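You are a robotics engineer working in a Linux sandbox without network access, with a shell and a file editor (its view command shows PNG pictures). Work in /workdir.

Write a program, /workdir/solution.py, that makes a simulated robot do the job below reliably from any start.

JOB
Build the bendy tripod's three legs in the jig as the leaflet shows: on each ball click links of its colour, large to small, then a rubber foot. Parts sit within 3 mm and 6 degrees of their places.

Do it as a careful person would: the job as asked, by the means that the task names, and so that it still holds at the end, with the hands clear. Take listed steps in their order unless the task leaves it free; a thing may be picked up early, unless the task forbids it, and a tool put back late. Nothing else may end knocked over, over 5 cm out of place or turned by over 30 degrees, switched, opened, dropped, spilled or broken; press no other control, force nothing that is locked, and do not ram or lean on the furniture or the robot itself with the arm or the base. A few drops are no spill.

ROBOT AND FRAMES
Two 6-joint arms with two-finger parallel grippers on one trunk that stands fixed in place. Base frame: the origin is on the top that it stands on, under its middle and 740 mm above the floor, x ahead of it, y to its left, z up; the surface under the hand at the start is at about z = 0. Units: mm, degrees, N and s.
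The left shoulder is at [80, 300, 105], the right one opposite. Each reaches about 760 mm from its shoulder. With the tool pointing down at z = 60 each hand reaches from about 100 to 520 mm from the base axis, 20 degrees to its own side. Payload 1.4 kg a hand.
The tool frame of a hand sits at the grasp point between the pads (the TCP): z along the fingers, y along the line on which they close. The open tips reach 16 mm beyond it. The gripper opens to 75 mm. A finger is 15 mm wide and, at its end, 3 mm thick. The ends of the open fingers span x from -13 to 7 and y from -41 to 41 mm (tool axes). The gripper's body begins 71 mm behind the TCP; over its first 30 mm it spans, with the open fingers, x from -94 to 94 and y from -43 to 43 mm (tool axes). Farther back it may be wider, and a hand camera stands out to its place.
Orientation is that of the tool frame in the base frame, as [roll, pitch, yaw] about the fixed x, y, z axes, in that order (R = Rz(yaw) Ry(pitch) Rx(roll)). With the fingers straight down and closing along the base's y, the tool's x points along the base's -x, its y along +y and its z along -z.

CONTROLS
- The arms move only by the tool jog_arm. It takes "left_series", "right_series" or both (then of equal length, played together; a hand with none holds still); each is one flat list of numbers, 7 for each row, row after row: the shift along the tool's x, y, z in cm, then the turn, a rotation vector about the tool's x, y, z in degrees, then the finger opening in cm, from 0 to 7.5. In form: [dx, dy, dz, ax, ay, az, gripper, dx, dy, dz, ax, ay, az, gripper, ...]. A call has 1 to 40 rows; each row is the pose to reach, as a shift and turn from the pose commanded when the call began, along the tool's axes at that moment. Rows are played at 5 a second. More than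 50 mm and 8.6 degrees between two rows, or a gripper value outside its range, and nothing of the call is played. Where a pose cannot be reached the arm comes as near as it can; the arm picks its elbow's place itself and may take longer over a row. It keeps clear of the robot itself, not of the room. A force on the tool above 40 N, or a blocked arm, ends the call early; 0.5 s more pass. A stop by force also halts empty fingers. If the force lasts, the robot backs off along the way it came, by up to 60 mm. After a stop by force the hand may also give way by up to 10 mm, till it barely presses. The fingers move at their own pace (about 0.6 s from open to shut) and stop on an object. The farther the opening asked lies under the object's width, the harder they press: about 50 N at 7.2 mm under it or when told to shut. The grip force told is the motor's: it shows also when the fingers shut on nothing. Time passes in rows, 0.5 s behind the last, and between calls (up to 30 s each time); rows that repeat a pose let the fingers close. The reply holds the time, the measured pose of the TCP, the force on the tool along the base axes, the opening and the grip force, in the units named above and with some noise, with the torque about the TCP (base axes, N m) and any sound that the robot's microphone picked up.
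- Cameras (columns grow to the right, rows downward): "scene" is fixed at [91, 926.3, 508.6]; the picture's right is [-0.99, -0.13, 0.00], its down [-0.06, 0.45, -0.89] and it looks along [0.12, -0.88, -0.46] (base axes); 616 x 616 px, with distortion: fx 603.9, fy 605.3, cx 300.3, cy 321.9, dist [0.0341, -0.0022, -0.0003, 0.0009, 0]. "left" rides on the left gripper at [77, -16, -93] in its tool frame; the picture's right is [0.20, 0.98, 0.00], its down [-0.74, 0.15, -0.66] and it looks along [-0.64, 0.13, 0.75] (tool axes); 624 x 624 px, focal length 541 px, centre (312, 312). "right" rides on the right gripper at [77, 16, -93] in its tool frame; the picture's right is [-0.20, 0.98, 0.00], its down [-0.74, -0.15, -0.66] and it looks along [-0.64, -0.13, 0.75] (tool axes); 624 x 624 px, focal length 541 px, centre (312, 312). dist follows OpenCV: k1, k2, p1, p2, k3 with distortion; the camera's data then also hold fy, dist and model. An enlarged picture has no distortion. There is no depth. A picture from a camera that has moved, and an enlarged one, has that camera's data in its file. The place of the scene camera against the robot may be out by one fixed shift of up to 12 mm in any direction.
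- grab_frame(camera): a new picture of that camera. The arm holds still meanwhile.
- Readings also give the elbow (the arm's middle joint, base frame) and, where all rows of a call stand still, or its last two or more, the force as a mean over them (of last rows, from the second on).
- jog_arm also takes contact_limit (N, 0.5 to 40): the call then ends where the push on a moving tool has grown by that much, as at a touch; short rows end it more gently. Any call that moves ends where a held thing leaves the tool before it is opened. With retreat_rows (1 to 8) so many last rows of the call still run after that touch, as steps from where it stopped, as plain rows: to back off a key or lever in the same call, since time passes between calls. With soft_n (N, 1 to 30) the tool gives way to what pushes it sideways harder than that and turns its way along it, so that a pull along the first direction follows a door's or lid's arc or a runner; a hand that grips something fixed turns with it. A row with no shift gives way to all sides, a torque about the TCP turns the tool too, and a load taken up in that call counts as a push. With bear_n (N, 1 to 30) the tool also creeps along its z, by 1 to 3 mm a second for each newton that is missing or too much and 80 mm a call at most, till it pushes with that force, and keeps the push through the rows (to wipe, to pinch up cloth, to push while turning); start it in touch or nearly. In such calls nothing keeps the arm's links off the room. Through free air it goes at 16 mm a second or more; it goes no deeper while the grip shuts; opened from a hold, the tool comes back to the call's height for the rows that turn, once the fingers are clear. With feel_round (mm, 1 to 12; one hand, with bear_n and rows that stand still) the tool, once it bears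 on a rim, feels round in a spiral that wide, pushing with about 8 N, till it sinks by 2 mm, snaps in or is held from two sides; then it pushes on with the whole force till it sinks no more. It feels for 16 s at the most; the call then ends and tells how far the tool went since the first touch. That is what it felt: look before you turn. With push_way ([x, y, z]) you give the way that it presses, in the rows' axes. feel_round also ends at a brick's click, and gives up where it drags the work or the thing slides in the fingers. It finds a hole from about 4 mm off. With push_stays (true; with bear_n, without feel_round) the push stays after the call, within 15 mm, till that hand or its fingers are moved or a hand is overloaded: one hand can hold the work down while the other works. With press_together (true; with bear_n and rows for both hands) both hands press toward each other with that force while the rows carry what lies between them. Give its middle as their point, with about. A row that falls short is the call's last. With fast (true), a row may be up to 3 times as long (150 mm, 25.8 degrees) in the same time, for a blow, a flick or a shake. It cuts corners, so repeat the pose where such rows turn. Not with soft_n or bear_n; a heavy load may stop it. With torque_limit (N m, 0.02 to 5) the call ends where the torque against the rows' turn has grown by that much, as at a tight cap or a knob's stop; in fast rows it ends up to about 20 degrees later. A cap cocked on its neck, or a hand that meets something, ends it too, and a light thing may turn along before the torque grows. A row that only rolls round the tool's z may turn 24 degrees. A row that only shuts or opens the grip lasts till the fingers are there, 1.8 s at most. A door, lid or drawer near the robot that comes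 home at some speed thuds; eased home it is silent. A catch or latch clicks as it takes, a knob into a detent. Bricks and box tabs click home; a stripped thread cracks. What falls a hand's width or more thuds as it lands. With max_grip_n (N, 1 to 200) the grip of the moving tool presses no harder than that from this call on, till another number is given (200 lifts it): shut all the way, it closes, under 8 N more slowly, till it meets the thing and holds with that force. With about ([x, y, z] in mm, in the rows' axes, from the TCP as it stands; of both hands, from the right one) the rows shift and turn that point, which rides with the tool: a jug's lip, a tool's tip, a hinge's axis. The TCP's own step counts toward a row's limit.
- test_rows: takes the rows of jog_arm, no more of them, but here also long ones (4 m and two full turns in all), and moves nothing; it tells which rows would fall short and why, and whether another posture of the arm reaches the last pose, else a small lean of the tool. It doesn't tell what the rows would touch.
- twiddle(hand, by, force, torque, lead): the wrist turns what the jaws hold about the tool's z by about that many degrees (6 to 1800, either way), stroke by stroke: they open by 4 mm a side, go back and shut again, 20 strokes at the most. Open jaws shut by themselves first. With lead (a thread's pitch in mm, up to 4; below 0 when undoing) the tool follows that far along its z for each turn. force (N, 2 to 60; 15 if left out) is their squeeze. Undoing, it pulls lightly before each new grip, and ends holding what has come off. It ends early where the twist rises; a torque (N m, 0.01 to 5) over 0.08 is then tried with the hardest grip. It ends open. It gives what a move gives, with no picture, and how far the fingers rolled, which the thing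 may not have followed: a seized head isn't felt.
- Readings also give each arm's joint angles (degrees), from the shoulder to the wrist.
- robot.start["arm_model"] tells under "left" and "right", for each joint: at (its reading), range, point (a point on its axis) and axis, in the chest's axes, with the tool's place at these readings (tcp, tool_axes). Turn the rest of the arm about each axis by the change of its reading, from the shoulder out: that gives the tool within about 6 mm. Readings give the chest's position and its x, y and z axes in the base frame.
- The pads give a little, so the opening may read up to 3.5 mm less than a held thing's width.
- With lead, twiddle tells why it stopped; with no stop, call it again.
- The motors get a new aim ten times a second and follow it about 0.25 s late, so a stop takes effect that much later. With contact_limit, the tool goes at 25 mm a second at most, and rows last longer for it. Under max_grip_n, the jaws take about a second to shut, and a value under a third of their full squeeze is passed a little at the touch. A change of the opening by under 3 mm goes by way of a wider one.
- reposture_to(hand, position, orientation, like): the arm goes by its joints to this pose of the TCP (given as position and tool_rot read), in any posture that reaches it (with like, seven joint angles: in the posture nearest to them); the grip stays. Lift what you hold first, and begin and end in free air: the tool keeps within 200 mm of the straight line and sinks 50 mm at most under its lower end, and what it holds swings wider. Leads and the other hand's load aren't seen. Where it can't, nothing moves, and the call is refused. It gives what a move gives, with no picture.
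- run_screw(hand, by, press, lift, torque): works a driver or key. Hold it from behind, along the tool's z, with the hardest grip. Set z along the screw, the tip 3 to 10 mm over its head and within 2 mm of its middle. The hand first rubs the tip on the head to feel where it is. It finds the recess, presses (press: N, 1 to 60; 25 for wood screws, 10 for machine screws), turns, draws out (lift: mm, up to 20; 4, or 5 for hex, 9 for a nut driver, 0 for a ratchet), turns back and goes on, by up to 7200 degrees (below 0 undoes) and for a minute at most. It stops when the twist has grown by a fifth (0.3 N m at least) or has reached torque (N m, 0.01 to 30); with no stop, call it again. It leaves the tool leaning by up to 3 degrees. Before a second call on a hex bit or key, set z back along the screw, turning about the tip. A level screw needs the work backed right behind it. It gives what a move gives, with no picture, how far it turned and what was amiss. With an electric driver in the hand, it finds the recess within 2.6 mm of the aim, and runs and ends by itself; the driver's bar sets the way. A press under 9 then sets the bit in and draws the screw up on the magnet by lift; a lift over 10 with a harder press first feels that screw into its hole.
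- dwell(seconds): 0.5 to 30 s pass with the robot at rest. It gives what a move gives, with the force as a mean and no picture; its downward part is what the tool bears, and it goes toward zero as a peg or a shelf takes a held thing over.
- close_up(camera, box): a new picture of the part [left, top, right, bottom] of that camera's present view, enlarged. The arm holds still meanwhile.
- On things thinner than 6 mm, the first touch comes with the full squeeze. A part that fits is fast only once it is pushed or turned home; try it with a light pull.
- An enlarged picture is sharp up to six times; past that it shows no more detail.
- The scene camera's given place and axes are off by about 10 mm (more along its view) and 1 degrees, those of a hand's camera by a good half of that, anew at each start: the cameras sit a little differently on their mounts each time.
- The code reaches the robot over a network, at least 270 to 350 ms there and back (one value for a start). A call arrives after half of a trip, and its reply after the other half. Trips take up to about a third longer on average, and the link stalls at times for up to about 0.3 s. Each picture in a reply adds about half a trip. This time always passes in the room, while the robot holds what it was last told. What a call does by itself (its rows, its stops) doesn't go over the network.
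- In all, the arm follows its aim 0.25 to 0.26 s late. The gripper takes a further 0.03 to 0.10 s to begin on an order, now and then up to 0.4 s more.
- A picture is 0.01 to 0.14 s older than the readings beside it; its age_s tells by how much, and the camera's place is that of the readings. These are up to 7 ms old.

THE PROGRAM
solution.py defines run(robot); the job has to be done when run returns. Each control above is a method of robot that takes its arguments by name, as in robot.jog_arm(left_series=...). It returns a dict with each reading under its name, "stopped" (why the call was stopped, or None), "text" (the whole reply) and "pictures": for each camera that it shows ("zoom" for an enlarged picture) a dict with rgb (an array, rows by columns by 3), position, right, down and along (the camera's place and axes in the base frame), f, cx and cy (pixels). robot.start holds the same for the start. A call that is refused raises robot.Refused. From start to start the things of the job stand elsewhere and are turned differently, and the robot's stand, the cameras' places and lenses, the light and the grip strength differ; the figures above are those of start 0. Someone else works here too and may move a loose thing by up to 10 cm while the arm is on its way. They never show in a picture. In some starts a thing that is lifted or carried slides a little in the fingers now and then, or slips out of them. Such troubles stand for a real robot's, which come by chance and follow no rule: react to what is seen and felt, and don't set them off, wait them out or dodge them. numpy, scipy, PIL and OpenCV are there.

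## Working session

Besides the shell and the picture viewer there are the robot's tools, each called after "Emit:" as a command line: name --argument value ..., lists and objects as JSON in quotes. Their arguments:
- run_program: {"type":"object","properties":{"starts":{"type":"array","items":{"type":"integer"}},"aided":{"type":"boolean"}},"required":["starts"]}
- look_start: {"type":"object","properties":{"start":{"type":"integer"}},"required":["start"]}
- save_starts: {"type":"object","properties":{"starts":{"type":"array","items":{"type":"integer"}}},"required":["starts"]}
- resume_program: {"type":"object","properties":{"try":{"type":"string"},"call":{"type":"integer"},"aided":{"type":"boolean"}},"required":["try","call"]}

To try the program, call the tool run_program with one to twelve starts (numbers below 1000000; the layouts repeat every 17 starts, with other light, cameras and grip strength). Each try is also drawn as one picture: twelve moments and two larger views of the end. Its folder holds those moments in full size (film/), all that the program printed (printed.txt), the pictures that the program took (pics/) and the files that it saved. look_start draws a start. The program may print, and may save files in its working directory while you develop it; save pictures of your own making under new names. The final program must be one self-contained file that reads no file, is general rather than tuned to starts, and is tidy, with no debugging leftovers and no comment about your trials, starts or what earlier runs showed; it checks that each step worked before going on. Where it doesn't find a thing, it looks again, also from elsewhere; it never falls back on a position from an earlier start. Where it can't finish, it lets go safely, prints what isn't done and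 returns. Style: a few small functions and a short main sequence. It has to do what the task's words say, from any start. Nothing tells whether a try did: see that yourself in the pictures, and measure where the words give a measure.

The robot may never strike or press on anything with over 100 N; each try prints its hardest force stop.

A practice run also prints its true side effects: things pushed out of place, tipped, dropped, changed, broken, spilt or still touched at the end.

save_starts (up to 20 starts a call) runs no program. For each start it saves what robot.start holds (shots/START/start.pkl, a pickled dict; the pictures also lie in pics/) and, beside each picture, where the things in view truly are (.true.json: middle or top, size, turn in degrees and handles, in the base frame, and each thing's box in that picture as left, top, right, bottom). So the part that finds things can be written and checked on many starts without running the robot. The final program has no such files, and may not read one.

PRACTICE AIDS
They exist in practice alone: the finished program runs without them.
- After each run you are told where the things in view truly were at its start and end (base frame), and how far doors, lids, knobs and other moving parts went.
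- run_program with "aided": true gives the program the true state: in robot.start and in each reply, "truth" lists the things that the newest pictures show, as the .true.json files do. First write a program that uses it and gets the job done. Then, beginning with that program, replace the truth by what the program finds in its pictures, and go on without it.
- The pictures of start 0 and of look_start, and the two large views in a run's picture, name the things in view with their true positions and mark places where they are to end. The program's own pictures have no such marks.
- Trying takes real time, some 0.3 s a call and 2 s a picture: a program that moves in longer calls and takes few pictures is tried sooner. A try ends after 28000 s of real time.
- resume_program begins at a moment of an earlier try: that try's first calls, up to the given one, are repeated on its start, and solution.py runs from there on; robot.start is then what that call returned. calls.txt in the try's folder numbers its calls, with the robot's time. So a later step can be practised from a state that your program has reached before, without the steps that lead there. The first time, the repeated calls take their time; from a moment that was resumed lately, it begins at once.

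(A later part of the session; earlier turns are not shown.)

```bash
cd /workdir; cat src/a_head.py src/b_vision.py
```

```text
"""Builds the bendy tripod's three legs: on each ball its three links, large to small, then a rubber foot.

The hand cameras survey the table and calibrate the arms on what they see. Each part is then
picked, measured in the fingers, lined up with its ball in one picture and pressed till it snaps.
Lengths are in mm, angles in degrees, places in the base frame.
"""
import copy
import functools
import itertools
from collections import Counter, namedtuple

import cv2
import numpy as np
from scipy.optimize import least_squares
from scipy.sparse.csgraph import dijkstra
from scipy.spatial.transform import Rotation

cv2.setNumThreads(1)

UP = np.array([0., 0., 1.])
KINDS = ('large', 'medium', 'small', 'foot')
STUD_TURN = {'orange': 0, 'teal': 120, 'white': 240}
STUD_RADIUS = 31.0
SEAT = {'stud': 0.0, 'large': 67.9, 'medium': 110.3, 'small': 148.4, 'foot': 182.7}

# Every piece is round: (radius, height) of its body's corners, and of the ball on top.
BODY = {'stud': [(16.0, 57.6), (16.5, 59.7)],
        'large': [(15.6, 0), (16.2, 1.5), (16.2, 16.3), (15.2, 20.5), (5.7, 36.6)],
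        'medium': [(13.7, 0), (14.3, 1.2), (14.3, 16.0), (13.5, 19.4), (5.1, 33.4)],
        'small': [(11.4, 0), (12.2, 1.0), (12.3, 16.0), (11.5, 20.0), (3.9, 31.3)],
        'foot': [(11.8, 0), (12.4, 1.8), (12.5, 13.4), (11.4, 21.8), (8.7, 26.5), (4.5, 29.2), (0.1, 29.8)]}
BALL = {'stud': (11.35, 70.8), 'large': (9.7, 45.3), 'medium': (8.2, 41.2), 'small': (6.85, 37.2)}
WIDTH = {'large': 32.0, 'medium': 28.0, 'small': 24.0, 'foot': 24.0}
LENGTH = {'large': 55.0, 'medium': 49.5, 'small': 44.0, 'foot': 30.0}
WAIST = 11.0

Piece = namedtuple('Piece', 'kind colour base axis')


class Setback(Exception):
    """A step did not work; the message says why."""


class DeadEnd(Setback):
    """A setback that another go would meet again."""


# ---------------------------------------------------------------- geometry

def unit(v):
    return v / np.linalg.norm(v, axis=-1, keepdims=True)


def heading(azimuth):
    a = np.radians(azimuth)
    return np.stack([np.cos(a), np.sin(a), 0 * a], -1)


def azimuth_of(v):
    return np.degrees(np.arctan2(v[..., 1], v[..., 0]))


def wrapped(angle):
    return (angle + 180) % 360 - 180


def turned(rotvec):
    return Rotation.from_rotvec(rotvec, degrees=True).as_matrix()


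def rotvec_of(matrix):
    return Rotation.from_matrix(matrix).as_rotvec(degrees=True)


def leaning(azimuth, tilt):
    """Tool axes for fingers that point down and lean by tilt toward the azimuth."""
    angles = np.stack(np.broadcast_arrays(azimuth, 180 - np.asarray(tilt)), -1)
    return Rotation.from_euler('ZY', angles, degrees=True).as_matrix()


def carried(piece, shift, axes):
    return piece._replace(base=shift + axes @ piece.base, axis=axes @ piece.axis)


def middle(piece):
    return piece.base + piece.axis * (66 if piece.kind == 'stud' else 16)


def waist(piece):
    return piece.base + WAIST * piece.axis


def upright(piece):
    return piece.axis[2] > .8


def on_its_side(piece):
    return abs(piece.axis[2]) < .8


def lowest(piece):
    """Height of the piece's lowest point."""
    rise, level = piece.axis[2], np.hypot(*piece.axis[:2])
    radius, height = BALL.get(piece.kind, (0, 0))
    return piece.base[2] + min(height * rise - radius, *(h * rise - r * level for r, h in BODY[piece.kind]))


def resting(piece, spot, axis):
    """The piece on the table with its waist over a spot."""
    piece = piece._replace(base=spot * (1, 1, 0) - WAIST * axis, axis=axis)
    return piece._replace(base=piece.base - lowest(piece) * UP)


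def lying(piece, spot, azimuth):
    """The piece on its side, with its top toward the azimuth."""
    return resting(piece, spot, unit(heading(azimuth) - (.25 if piece.kind in BALL else 0) * UP))


def settled(piece):
    """A piece that was seen on the table, in the exact posture in which it can rest there."""
    if on_its_side(piece):
        return lying(piece, waist(piece), azimuth_of(piece.axis))
    return resting(piece, waist(piece), np.sign(piece.axis[2]) * UP)


def name(piece):
    return 'rubber foot' if piece.kind == 'foot' else f'{piece.kind} {piece.colour} link'


# ---------------------------------------------------------------- the arms

UPPER_ARM, FOREARM, WRIST, TOOL = 264.05, 252.2, 74.0, np.array([44., 0., 165.])
LOWEST, HIGHEST = np.array([-130, -80, 42, -85, -82, -114]), np.array([130, 110, 168, 85, 82, 114])
# Outline of a finger: tool z, x of its back edge, thickness. Its front edge lies at x = 6.
FINGER = np.array([(16, -7, 3), (8, -13, 4), (0, -20, 5.5), (-8, -27, 7), (-14, -33, 9.5), (-20, -38, 12),
                   (-27, -44, 14), (-34, -49, 16), (-42, -55, 18.5), (-52, -74, 21), (-62, -94, 24)])
# An arm's errors: joint zeros, sag, the camera's shift and turn on its mount, the TCP's shift at the start.
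ERROR_USUAL = np.repeat([0, .4, 0], [6, 4, 9])
ERROR_SIZE = np.repeat([.9, 3., .25, 6., .5, 2.5], [3, 3, 4, 3, 3, 3])


def forward(foot, q):
    """TCP, tool axes and the places of shoulder, elbow and both wrist joints, for rows of joint angles."""
    out = heading(q[..., 0])
    pitch = q[..., 1:4].sum(-1) - 180
    joints = [foot + 20 * out + 105 * UP]
    for length, lean in ((UPPER_ARM, q[..., 1]), (FOREARM, q[..., 1] + q[..., 2] - 13.75), (WRIST, pitch + 180)):
        lean = np.radians(lean)[..., None]
        joints.append(joints[-1] + length * (np.sin(lean) * out + np.cos(lean) * UP))
    swing = Rotation.from_euler('ZYX', np.stack([q[..., 0], pitch, q[..., 4]], -1), degrees=True).as_matrix()
    axes = swing @ leaning(-q[..., 5], 0)
    return joints[-1] + axes @ TOOL, axes, joints


def inverse(foot, tcp, axes):
    """Joint angles for rows of tool poses; NaN where a pose is too far away."""
    wrist = tcp - axes @ TOOL - foot
    swing = azimuth_of(wrist)
    out, side = heading(swing), heading(swing + 90)
    x, z = axes[..., 0], axes[..., 2]
    pitch = np.arctan2(-(z * out).sum(-1), -z[..., 2])
    r = (wrist * out).sum(-1) - 20 + WRIST * np.sin(pitch)
    h = wrist[..., 2] - 105 + WRIST * np.cos(pitch)
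    span = np.hypot(r, h)
    with np.errstate(invalid='ignore'):
        upper = np.arctan2(r, h) - np.arccos((UPPER_ARM ** 2 + span ** 2 - FOREARM ** 2) / (2 * UPPER_ARM * span))
    fore = np.degrees(np.arctan2(r - UPPER_ARM * np.sin(upper), h - UPPER_ARM * np.cos(upper))) % 360 + 13.75
    level = unit(np.cross(side, z))
    roll = np.arctan2((np.cross(level, x) * z).sum(-1), (level * x).sum(-1))
    upper, pitch, bend, roll = np.degrees([upper, pitch, np.arcsin((z * side).sum(-1)), roll])
    return np.stack([swing, upper, fore - upper, 180 + pitch - fore, bend, roll], -1)


def joint_error(q, errors):
    """How far the joints truly stand from their readings: wrong zeros, and sag under the arm's weight."""
    upper, fore, hand, bend = np.sin(np.radians([q[..., 1], q[..., 1] + q[..., 2] - 13.75,
                                                 q[..., 1:4].sum(-1), q[..., 4]]))
    sag = np.stack([0 * upper, (upper + fore) * errors[6], fore * errors[7], hand * errors[8],
                    bend * errors[9], 0 * upper], -1)
    return errors[:6] + sag


def given_camera(picture):
    axes = np.transpose([picture['right'], picture['down'], picture['along']])
    return np.array(picture['position']), Rotation.from_matrix(axes).as_matrix()


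class Arm:
    """One arm with its gripper and camera. Poses and joint angles are true ones, unless called read."""

    def __init__(self, robot, side):
        self.robot, self.side = robot, side
        self.sign = 1 if side == 'left' else -1
        self.foot = np.array([60., 300. * self.sign, 0.])
        self.parked = self.mirrored((35, -28, 102, 80, 0, 0))
        self.opening, self.held, self.sounds, self.stops = 75., None, [], 0
        self.fingertips, self.table_tone = [], None
        self.note(robot.start)
        self.start_q = self.read_q
        self.set_errors(ERROR_USUAL)
        (tcp, axes), (place, turn) = self.read_pose, given_camera(robot.start['pictures'][side])
        self.given_mount = axes.T @ (place - tcp), axes.T @ turn

    def mirrored(self, q):
        """This arm's joint angles for a posture of the left arm."""
        return np.array(q, float) * (self.sign, 1, 1, 1, self.sign, self.sign)

    def heard(self, sound):
        return any(sound in line for line in self.sounds)

    def note(self, reply):
        self.read_pose = (np.array(reply[self.side + '_position']),
                          Rotation.from_euler('xyz', reply[self.side + '_tool_rot'], degrees=True).as_matrix())
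        self.width, self.at_limit = reply[self.side + '_gripper_width'], 'out of reach' in reply['text']
        self.sounds += [line for line in reply['text'].splitlines() if line.startswith('heard')]

    @property
    def read_q(self):
        return inverse(self.foot, *self.read_pose)

    @property
    def q(self):
        return self.read_q + joint_error(self.read_q, self.errors)

    @property
    def pose(self):
        return forward(self.base, self.q)[:2]

    def set_errors(self, errors):
        self.errors, self.base = errors, self.base_for(errors)

    def base_for(self, errors):
        """Where the arm's foot must be taken to stand: the readings are nearly right at the start pose."""
        read, true = forward(self.foot, np.array([self.start_q, self.start_q + errors[:6]]))[0]
        return self.foot + read - true + errors[16:19]

    def reading_at(self, q):
        return q - joint_error(q - self.errors[:6], self.errors)

    def leeway(self, q):
        """How far the joints stay from their ends."""
        read = self.reading_at(q)
        return np.nan_to_num(np.minimum(read - LOWEST, HIGHEST - read).min(-1), nan=-1)

    def joints_for(self, tcp, axes):
        q = inverse(self.base, tcp, axes)
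        if np.isnan(q).any():
            raise Setback(f'a pose is too far for the {self.side} arm')
        return q

    def mount(self, errors):
        return self.given_mount[0] + errors[10:13], turned(errors[13:16]) @ self.given_mount[1]

    def camera(self, read_q, errors):
        tcp, axes, _ = forward(self.base_for(errors), read_q + joint_error(read_q, errors))
        place, turn = self.mount(errors)
        return tcp + axes @ place, axes @ turn

    def look(self):
        picture = self.robot.grab_frame(camera=self.side)['pictures'][self.side]
        place, turn = given_camera(picture)
        axes = turn @ self.given_mount[1].T
        self.read_pose = place - axes @ self.given_mount[0], axes
        return View(self, picture)

    def jog(self, rows, **limits):
        """Sends rows of shift and turn along the tool's axes; returns why they were stopped, if they were."""
        series = [float(v) for row in rows for v in (*row[:3] / 10, *row[3:], self.opening / 10)]
        try:
            reply = self.robot.jog_arm(**{self.side + '_series': series}, **limits)
        except self.robot.Refused as refusal:
            raise Setback(f'a move was refused: {refusal}')
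        self.note(reply)
        return reply['stopped']

    def play(self, rows, **limits):
        """Jogs, and makes sure that nothing stopped the arm or left its fingers."""
        stopped = self.jog(rows, **limits)
        if self.held and (stopped or self.width < WIDTH[self.held.kind] - 3):
            self.note(self.robot.dwell(seconds=1))
            if self.width < 5:
                lost, self.held = self.held, None
                self.jog(np.outer((-3, -6), np.r_[UP, 0, 0, 0]))  # the robot cuts the first move after a loss short
                raise Setback(f'the {name(lost)} slipped out')
        if stopped:
            self.stops += 1
            raise Setback(f'the {self.side} arm was stopped: {stopped}')

    def follow(self, path, pace=1.):
        """Moves along a dense path of joint angles that begins where the arm is."""
        tcps, axes, _ = forward(self.foot, self.reading_at(path))
        steps = np.maximum(np.linalg.norm(np.diff(tcps, axis=0), axis=1) / 36,
                           np.linalg.norm(rotvec_of(axes[1:] @ axes[:-1].transpose(0, 2, 1)), axis=1) / 6.2)
        done = np.cumsum(steps) / pace
        count = int(done[-1]) + 1
        marks = np.searchsorted(done, np.linspace(0, done[-1], count + 1)[1:]) + 1
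        for part in np.array_split(marks, (count + 24) // 25):
            tcp, now = self.read_pose
            self.play(np.c_[(tcps[part] - tcp) @ now, rotvec_of(now.T @ axes[part])])

    def swing_to(self, q):
        self.follow(np.linspace(self.q, q, 300))

    def slide_to(self, tcp, axes, within=None, pace=.5):
        """Moves the tool in a straight line; with a tolerance, corrects till it has truly got there."""
        lead = np.zeros(3)
        for gain in (1, .8, .7, .6, .6, .6):
            here, now = self.pose
            share = np.linspace(0, gain, 100)[:, None]
            line = here + share * (tcp - here)
            self.follow(self.joints_for(line, turned(share * rotvec_of(axes @ now.T)) @ now), pace)
            here, now = self.pose
            lead += line[-1] - here
            if np.linalg.norm(lead) > 14:
                if not self.at_limit:
                    self.nudge(-lead)
                raise Setback(f'the {self.side} arm was held up')
            miss = max(np.linalg.norm((tcp - here) * (1, 1, .7)), np.linalg.norm(rotvec_of(axes @ now.T)))
            if within is None or miss < within:
                return
        if miss > within + 3:
            raise Setback(f'the {self.side} arm fell short')

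    def nudge(self, shift):
        count = int(np.linalg.norm(shift) / 15) + 1
        self.play(np.linspace(np.zeros(6), np.r_[shift @ self.pose[1], 0, 0, 0], count + 1)[1:])

    def set_fingers(self, opening, **limits):
        self.opening = opening
        self.play(np.zeros((2, 6)), **limits)


# ---------------------------------------------------------------- seeing

RING = heading(np.arange(0., 360., 5.))[:, :2]
# For each piece: its fitted pose, the share of its visible outline that lies on edges, the share that is visible.
Fit = namedtuple('Fit', 'pieces support shown')


def ramp(x, none, full):
    return np.clip((x - none) / (full - none), 0, 1).astype(np.float32)


def cover(mask, corners, margin=2):
    polygon = cv2.convexHull(np.clip(corners, -3000, 3000).round().astype(np.int32))
    cv2.fillConvexPoly(mask, polygon, 1)
    cv2.polylines(mask, [polygon], True, 1, 2 * margin)


class Photo:
    """A hand camera's pixels. Their layers are large, so only those of the latest photos are kept."""

    def __init__(self, arm, rgb):
        self.arm, self.rgb = arm, rgb

    @functools.lru_cache(maxsize=2)
    def layers(self):
        """The smoothed picture, its fine detail, and how much each pixel has of each colour, judged by the table's."""
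        image = cv2.GaussianBlur(self.rgb.astype(np.float32), (0, 0), .8)
        log = np.log(image + 6)
        red, green, blue = cv2.split(log)
        tone = np.dstack([red - green, blue - green, green])
< truncated lines 363-365 >
...greenish[abs(greenish[:, 0] - np.percentile(greenish[:, 0], 30)) < .03], 0)
        tone = tone - self.arm.table_tone
        some = tone[::4, ::4]
        near = (abs(some) < (.06, .1, 1)).all(2)
        red, blue, light = cv2.split(tone - np.median(some[near], 0) if near.mean() > .05 else tone)
        table = ramp(abs(red), .08, .05) * ramp(abs(blue), .13, .08) * ramp(light, -1.2, -.9)
        orange, teal = ramp(red, .5, .75), ramp(red, -.15, -.4)
        bright = np.maximum(ramp(light, -.5, -.3), ramp(blue, .12, .08) * ramp(light, -1.2, -.9))
        return {'image': image, 'detail': log - cv2.GaussianBlur(log, (0, 0), 3),
                'table': table, 'orange': orange, 'teal': teal, 'grey': 1 - table - orange - teal,
                'white': ramp(red, .05, .1) * ramp(red, .4, .28) * ramp(blue, -.25, -.12) * bright,
                'black': ramp(light, -1.1, -1.5) * ramp(abs(red - .1), .45, .3),
                'disc': ramp(light, -.2, -.4) * ramp(abs(red - .15), .3, .2) * (1 - table)}


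class View:
    """A photo, with the place from which it was taken and a mask of what it cannot show."""

    def __init__(self, arm, picture):
        self.arm, self.read_q, self.width, self.photo = arm, arm.read_q, arm.width, Photo(arm, picture['rgb'])
        self.focal, self.centre = picture['f'], np.array([picture['cx'], picture['cy']]) - .5
        self.aim()

    def layer(self, which):
        return self.photo.layers()[which]

    def probe(self, which, pixels):
        """A layer's values at a row or a table of pixels."""
        values = cv2.remap(self.layer(which), pixels.astype(np.float32).reshape(len(pixels), -1, 2), None,
                           cv2.INTER_LINEAR, borderMode=cv2.BORDER_REPLICATE)
        return values if pixels.ndim == 3 else values[:, 0]

    def aim(self):
        """Places the camera by the arm's present calibration, and masks what the hand hides."""
        self.place, self.axes = self.arm.camera(self.read_q, self.arm.errors)
        self.blind = np.zeros(self.photo.rgb.shape[:2], np.uint8)
        hand = self.from_tool()
        for sign, section in itertools.product((-1, 1), (FINGER[:4], FINGER[3:9], FINGER[8:])):
            cover(self.blind, hand.project(np.array([(x, sign * (self.width / 2 + y), z) for z, back, thick in section
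                                                     for x in (back, 6) for y in (0, thick)])), 3)
        cover(self.blind, hand.project(np.array(list(itertools.product((-94, 7), (-70, 70), (-62, -80))))), 3)
        return self

    def from_tool(self):
        """The same picture in the tool's frame, for what is between the fingers."""
        view = copy.copy(self)
        view.place, view.axes = self.arm.mount(self.arm.errors)
        view.blind = np.zeros_like(self.blind)
        return view

    def hide(self, pieces):
        """The same picture with these pieces masked."""
        view = copy.copy(self)
        view.blind = self.blind.copy()
        for piece in pieces:
            if (middle(piece) - self.place) @ self.axes[:, 2] > 40:
                for polygon in outline(self, piece)[2]:
                    cover(view.blind, polygon, 3)
        return view

    def project(self, points):
        seen = (points - self.place) @ self.axes
        return self.centre + self.focal * seen[..., :2] / np.maximum(seen[..., 2:], 1)

    def scale(self, point):
        return self.focal / max((point - self.place) @ self.axes[:, 2], 1)

    def at_height(self, pixel, z):
        ray = self.axes @ np.r_[(pixel - self.centre) / self.focal, 1]
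        return self.place + ray * (z - self.place[2]) / min(ray[2], -1e-3)

    def shows(self, pixels, blind=None):
        blind = self.blind if blind is None else blind
        column, row = np.clip(pixels, 0, len(blind) - 1).astype(int).T
        return ((pixels > 4) & (pixels < len(blind) - 5)).all(-1) & (blind[row, column] == 0)


def across(axis):
    """Two unit vectors at right angles to the axis and to each other."""
    return np.linalg.svd(axis[None])[2][1:]


def silhouette(view, points):
    """Evenly spread points on the edge of a convex body's picture, their outward normals and the corners."""
    pixels = view.project(points)
    order = cv2.convexHull(pixels.astype(np.float32), returnPoints=False)[:, 0]
    order = np.r_[order, order[0]]
    sides = np.diff(pixels[order], axis=0)
    along = np.r_[0, np.cumsum(np.hypot(*sides.T) + 1e-9)]
    marks = np.linspace(1e-10, along[-1], int(np.clip(along[-1] / 3, 12, 120)), endpoint=False)
    normals = unit(sides[np.searchsorted(along, marks) - 1, ::-1] * (1, -1) + 1e-9)
    return np.transpose([np.interp(marks, along, c) for c in points[order].T]), normals, pixels[order]


def outline(view, piece):
    """Points and normals on the edge of a piece's picture, and the polygons that its body and its ball cover."""
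    ring = RING @ across(piece.axis)
    shapes = [silhouette(view, np.vstack([piece.base + h * piece.axis + r * ring for r, h in BODY[piece.kind]]))]
    if piece.kind not in BALL:
        return shapes[0][0], shapes[0][1], [shapes[0][2]]
    radius, height = BALL[piece.kind]
    sight = piece.base + height * piece.axis - view.place
    nearer = min(radius ** 2 / (sight @ sight), .9)
    shapes.append(silhouette(view, view.place + (1 - nearer) * sight
                             + radius * np.sqrt(1 - nearer) * RING @ across(unit(sight))))
    outer = [(view.project(mine[0]) @ other[1].T - (view.project(other[0]) * other[1]).sum(1)).max(1) > 2
             for mine, other in (shapes, shapes[::-1])]
    points, normals = (np.vstack([shape[i][keep] for shape, keep in zip(shapes, outer)]) for i in (0, 1))
    return points, normals, [shape[2] for shape in shapes]


def in_front(view, piece, others):
    distance = np.linalg.norm(middle(piece) - view.place)
    return [other for other in others if np.linalg.norm(middle(other) - view.place) < distance]


def visible_outlines(view, pieces):
    """For each piece the points and normals of its outline that nothing hides, and which share of it they are."""
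    blind, result = view.blind.copy(), [None] * len(pieces)
    for i in np.argsort([np.linalg.norm(middle(piece) - view.place) for piece in pieces]):
        points, normals, polygons = outline(view, pieces[i])
        seen = view.shows(view.project(points), blind)
        result[i] = points[seen], normals[seen], seen.sum() / max(len(seen), 1)
        for polygon in polygons:
            cover(blind, polygon)
    return result


def edge_likeness(view, colour, pixels, normals):
    """How much each pixel looks like an edge with this colour on its inner side."""
    step = np.linalg.norm(view.probe('detail', pixels + normals) - view.probe('detail', pixels - normals), axis=-1)
    inner, outer = (view.probe(colour, pixels + side * normals) for side in (-2.5, 2.5))
    return step / (step + .08) * np.maximum(.4 + inner - .7 * outer, .15)


def edge_offsets(view, colour, pixels, normals, reach):
    """How far along each normal the likeliest edge lies, and how good an edge it is."""
    offsets = np.arange(-reach - 1.5, reach + 1.6, .5)
    line = pixels[:, None] + offsets[:, None] * normals[:, None]
    values = view.probe('image', line)
    slope = np.linalg.norm(values[:, 4:] - values[:, :-4], axis=2)
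    before, here, after = slope[:, :-2], slope[:, 1:-1], slope[:, 2:]
    likeness = edge_likeness(view, colour, line[:, 3:-3], normals[:, None]) * (here >= np.maximum(before, after))
    best = np.arange(len(pixels)), (likeness * (1 - .5 * (offsets[3:-3] / reach) ** 2)).argmax(1)
    peak = .25 * (before - after)[best] / np.minimum((before + after - 2 * here)[best], -1e-6)
    return offsets[3:-3][best[1]] + np.clip(peak, -.25, .25), likeness[best]


def best_shift(view, pieces, pivot, search):
    """The shift across the line of sight, of at most search, that puts most of the outlines on edges."""
    scale = view.scale(pivot)
    steps = np.linspace(-1, 1, 2 * int(min(search * scale / 2, 20)) + 3) * search * scale
    shifts = np.array(list(itertools.product(steps, steps)))
    score = -1e-6 * np.hypot(*shifts.T)
    for piece, (points, normals, _) in zip(pieces, visible_outlines(view, pieces)):
        if len(points):
            score += edge_likeness(view, piece.colour, view.project(points[::2])[:, None] + shifts,
                                   normals[::2, None]).sum(0)
    return view.axes[:, :2] @ shifts[score.argmax()] / scale


def displaced(pieces, pivot, motion):
    """The pieces after a shift and a turn about the pivot."""
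    turn = turned(motion[3:])
    return [carried(piece, pivot + motion[:3] - turn @ pivot, turn) for piece in pieces]


def fit(view, pieces, spread, search=0., play=2.):
    """Moves the pieces, as one body, till their outlines lie on the picture's edges.

    spread is the likely error of their pose (three shifts, three turns), search how far off it may be
    at worst, play how far an outline may still be from its edge after the search.
    """
    pivot = np.mean([middle(piece) for piece in pieces], 0)
    stiffness = 1 / np.square(spread)
    x = np.r_[best_shift(view, pieces, pivot, search) if search else np.zeros(3), 0, 0, 0]
    fine = max(1.5, .7 * view.scale(pivot))
    for reach in np.geomspace(np.clip(play * view.scale(pivot), 1.5 * fine, 20), fine + .5, 5).round():
        moved = displaced(pieces, pivot, x)
        outlines = visible_outlines(view, moved)
        edges = [edge_offsets(view, piece.colour, view.project(points), normals, reach) if len(points) else ([], [])
                 for piece, (points, normals, _) in zip(moved, outlines)]
        points, normals = (np.vstack([o[i] for o in outlines]) for i in (0, 1))
        offsets, likeness = (np.concatenate([e[i] for e in edges]) for i in (0, 1))
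        seen = (points - view.place) @ view.axes
        pull = np.c_[normals, -(normals * seen[:, :2]).sum(1) / seen[:, 2]] @ view.axes.T * view.focal / seen[:, 2:]
        slopes = np.c_[pull, np.radians(np.cross(points - pivot - x[:3], pull))]
        step = np.zeros(6)
        for _ in range(4):
            weight = ramp(likeness, .03, .3) / (1 + ((offsets - slopes @ step) / (reach / 4)) ** 2)
            step = np.linalg.solve(slopes.T * weight @ slopes + np.diag(stiffness),
                                   slopes.T @ (weight * offsets) - stiffness * x)
        x = x + step
    support = [(ramp(np.array(good), .05, .2) * ramp(np.abs(off), fine, fine / 2)).sum() / max(len(off), 1)
               for off, good in edges]
    return Fit(displaced(pieces, pivot, x), support, [shown for _, _, shown in outlines])


def filled(view, piece):
    """How well the picture shows the piece's colour just inside its outline."""
    points, normals, _ = visible_outlines(view, [piece])[0]
    inside = view.project(points) - 2.5 * view.scale(middle(piece)) * normals
    return view.probe(piece.colour, inside).mean()


def blobs(view):
    """The round patches of a part's size: colour, pixel, and whether the table or the head's disc surrounds them."""
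    found = []
    for colour in (*STUD_TURN, 'black'):
        mask = cv2.morphologyEx((view.layer(colour) > .5).astype(np.uint8), cv2.MORPH_CLOSE, np.ones((3, 3)))
        _, labels, sizes, _ = cv2.connectedComponentsWithStats(1 - mask, connectivity=4)
        mask[sizes[labels, cv2.CC_STAT_AREA] < 250] = 1
        depth = cv2.distanceTransform(mask & (1 - view.blind), cv2.DIST_L2, 5)
        rows, columns = np.nonzero((depth > 5) & (depth == cv2.dilate(depth, np.ones((15, 15)))))
        taken = []
        for radius, *pixel in sorted(zip(depth[rows, columns], columns, rows), reverse=True):
            if any(np.hypot(*(other - pixel)) < 1.5 * size for other, size in taken):
                continue
            pixel = np.array(pixel)
            taken.append((pixel, radius))
            place = view.at_height(pixel, 13)
            around = pixel + (1.25 * radius + 4) * RING
            around = around[view.shows(around)]
            if 7 < radius / view.scale(place) < 22 and np.linalg.norm(place - view.place) < 800 and len(around) > 30:
                found += [(colour, pixel, ground) for ground in ('table', 'disc')
                          if view.probe(ground, around).mean() > .35]
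    return found


def postures(view, pixel, piece, fallen):
    """The piece standing where a pixel shows it and, if it may have fallen, upside down and on its side."""
    yield piece._replace(base=view.at_height(pixel, middle(piece)[2] - 3) * (1, 1, 0))
    if fallen:
        inverted = resting(piece, piece.base, -UP)
        yield resting(piece, view.at_height(pixel, waist(inverted)[2] - 2), -UP)
        for azimuth in range(0, 360, 30):
            yield lying(piece, view.at_height(pixel, WIDTH[piece.kind] / 2), azimuth)


def freedom(piece, shift, lift):
    """The likely errors in the pose of a piece that rests on the table."""
    return (shift, shift, lift, *((1, 1, 12) if on_its_side(piece) else (.3, .3, .3)))


def find_pieces(view, fallen=()):
    """The parts and the studs in a picture, with scores; fallen names the kinds and colours that need not stand."""
    found = []
    for colour, pixel, ground in blobs(view):
        kinds = {'table': KINDS[:3], 'disc': ('stud',)} if colour != 'black' else {'table': ('foot',), 'disc': ()}
        guesses = []
        for kind in kinds[ground]:
            for guess in postures(view, pixel, Piece(kind, colour, np.zeros(3), UP), (kind, colour) in fallen):
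                (piece,), (support,), (shown,) = fit(view, [guess], freedom(guess, 30, 6), search=7, play=3)
                if shown > .55 and filled(view, piece) > .6:
                    lift = piece.base[2] - guess.base[2]
                    guesses.append((support - .3 * (1 - shown) - (lift / 35) ** 2 - .03 * (not upright(piece)), piece))
        found += [max(guesses, key=lambda guess: guess[0])] if guesses else []
    return [(score, piece) for score, piece in found if score > .55]


def find_fingertips(views):
    """Pairs of a fingertip's place on the tool and its direction from the camera, from pictures with one opening."""
    hand = views[0].from_tool()
    greys = [cv2.GaussianBlur(view.photo.rgb.mean(2, np.float32), (0, 0), .8) for view in views]
    steady, pairs = np.percentile(greys, 75, axis=0), []
    for sign in (-1, 1) if hand.width > 20 else (0,):
        tip = np.array([5.5, sign * (hand.width / 2 + 1.2), 15.3])
        left, top = np.maximum(hand.project(tip).astype(int) - 70, 0)
        window = steady[top:top + 150, left:left + 140]
        dark = (window < np.percentile(window, [5, 70]).mean()).astype(np.uint8)
        _, labels, sizes, _ = cv2.connectedComponentsWithStats(dark)
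        rows, columns = np.nonzero(labels == 1 + sizes[1:, cv2.CC_STAT_AREA].argmax())
        pixel = np.array([left + columns[rows < rows.min() + 3].mean(), top + rows.min() - .5])
        pairs.append((tip, (pixel - hand.centre) / hand.focal))
    return pairs
```

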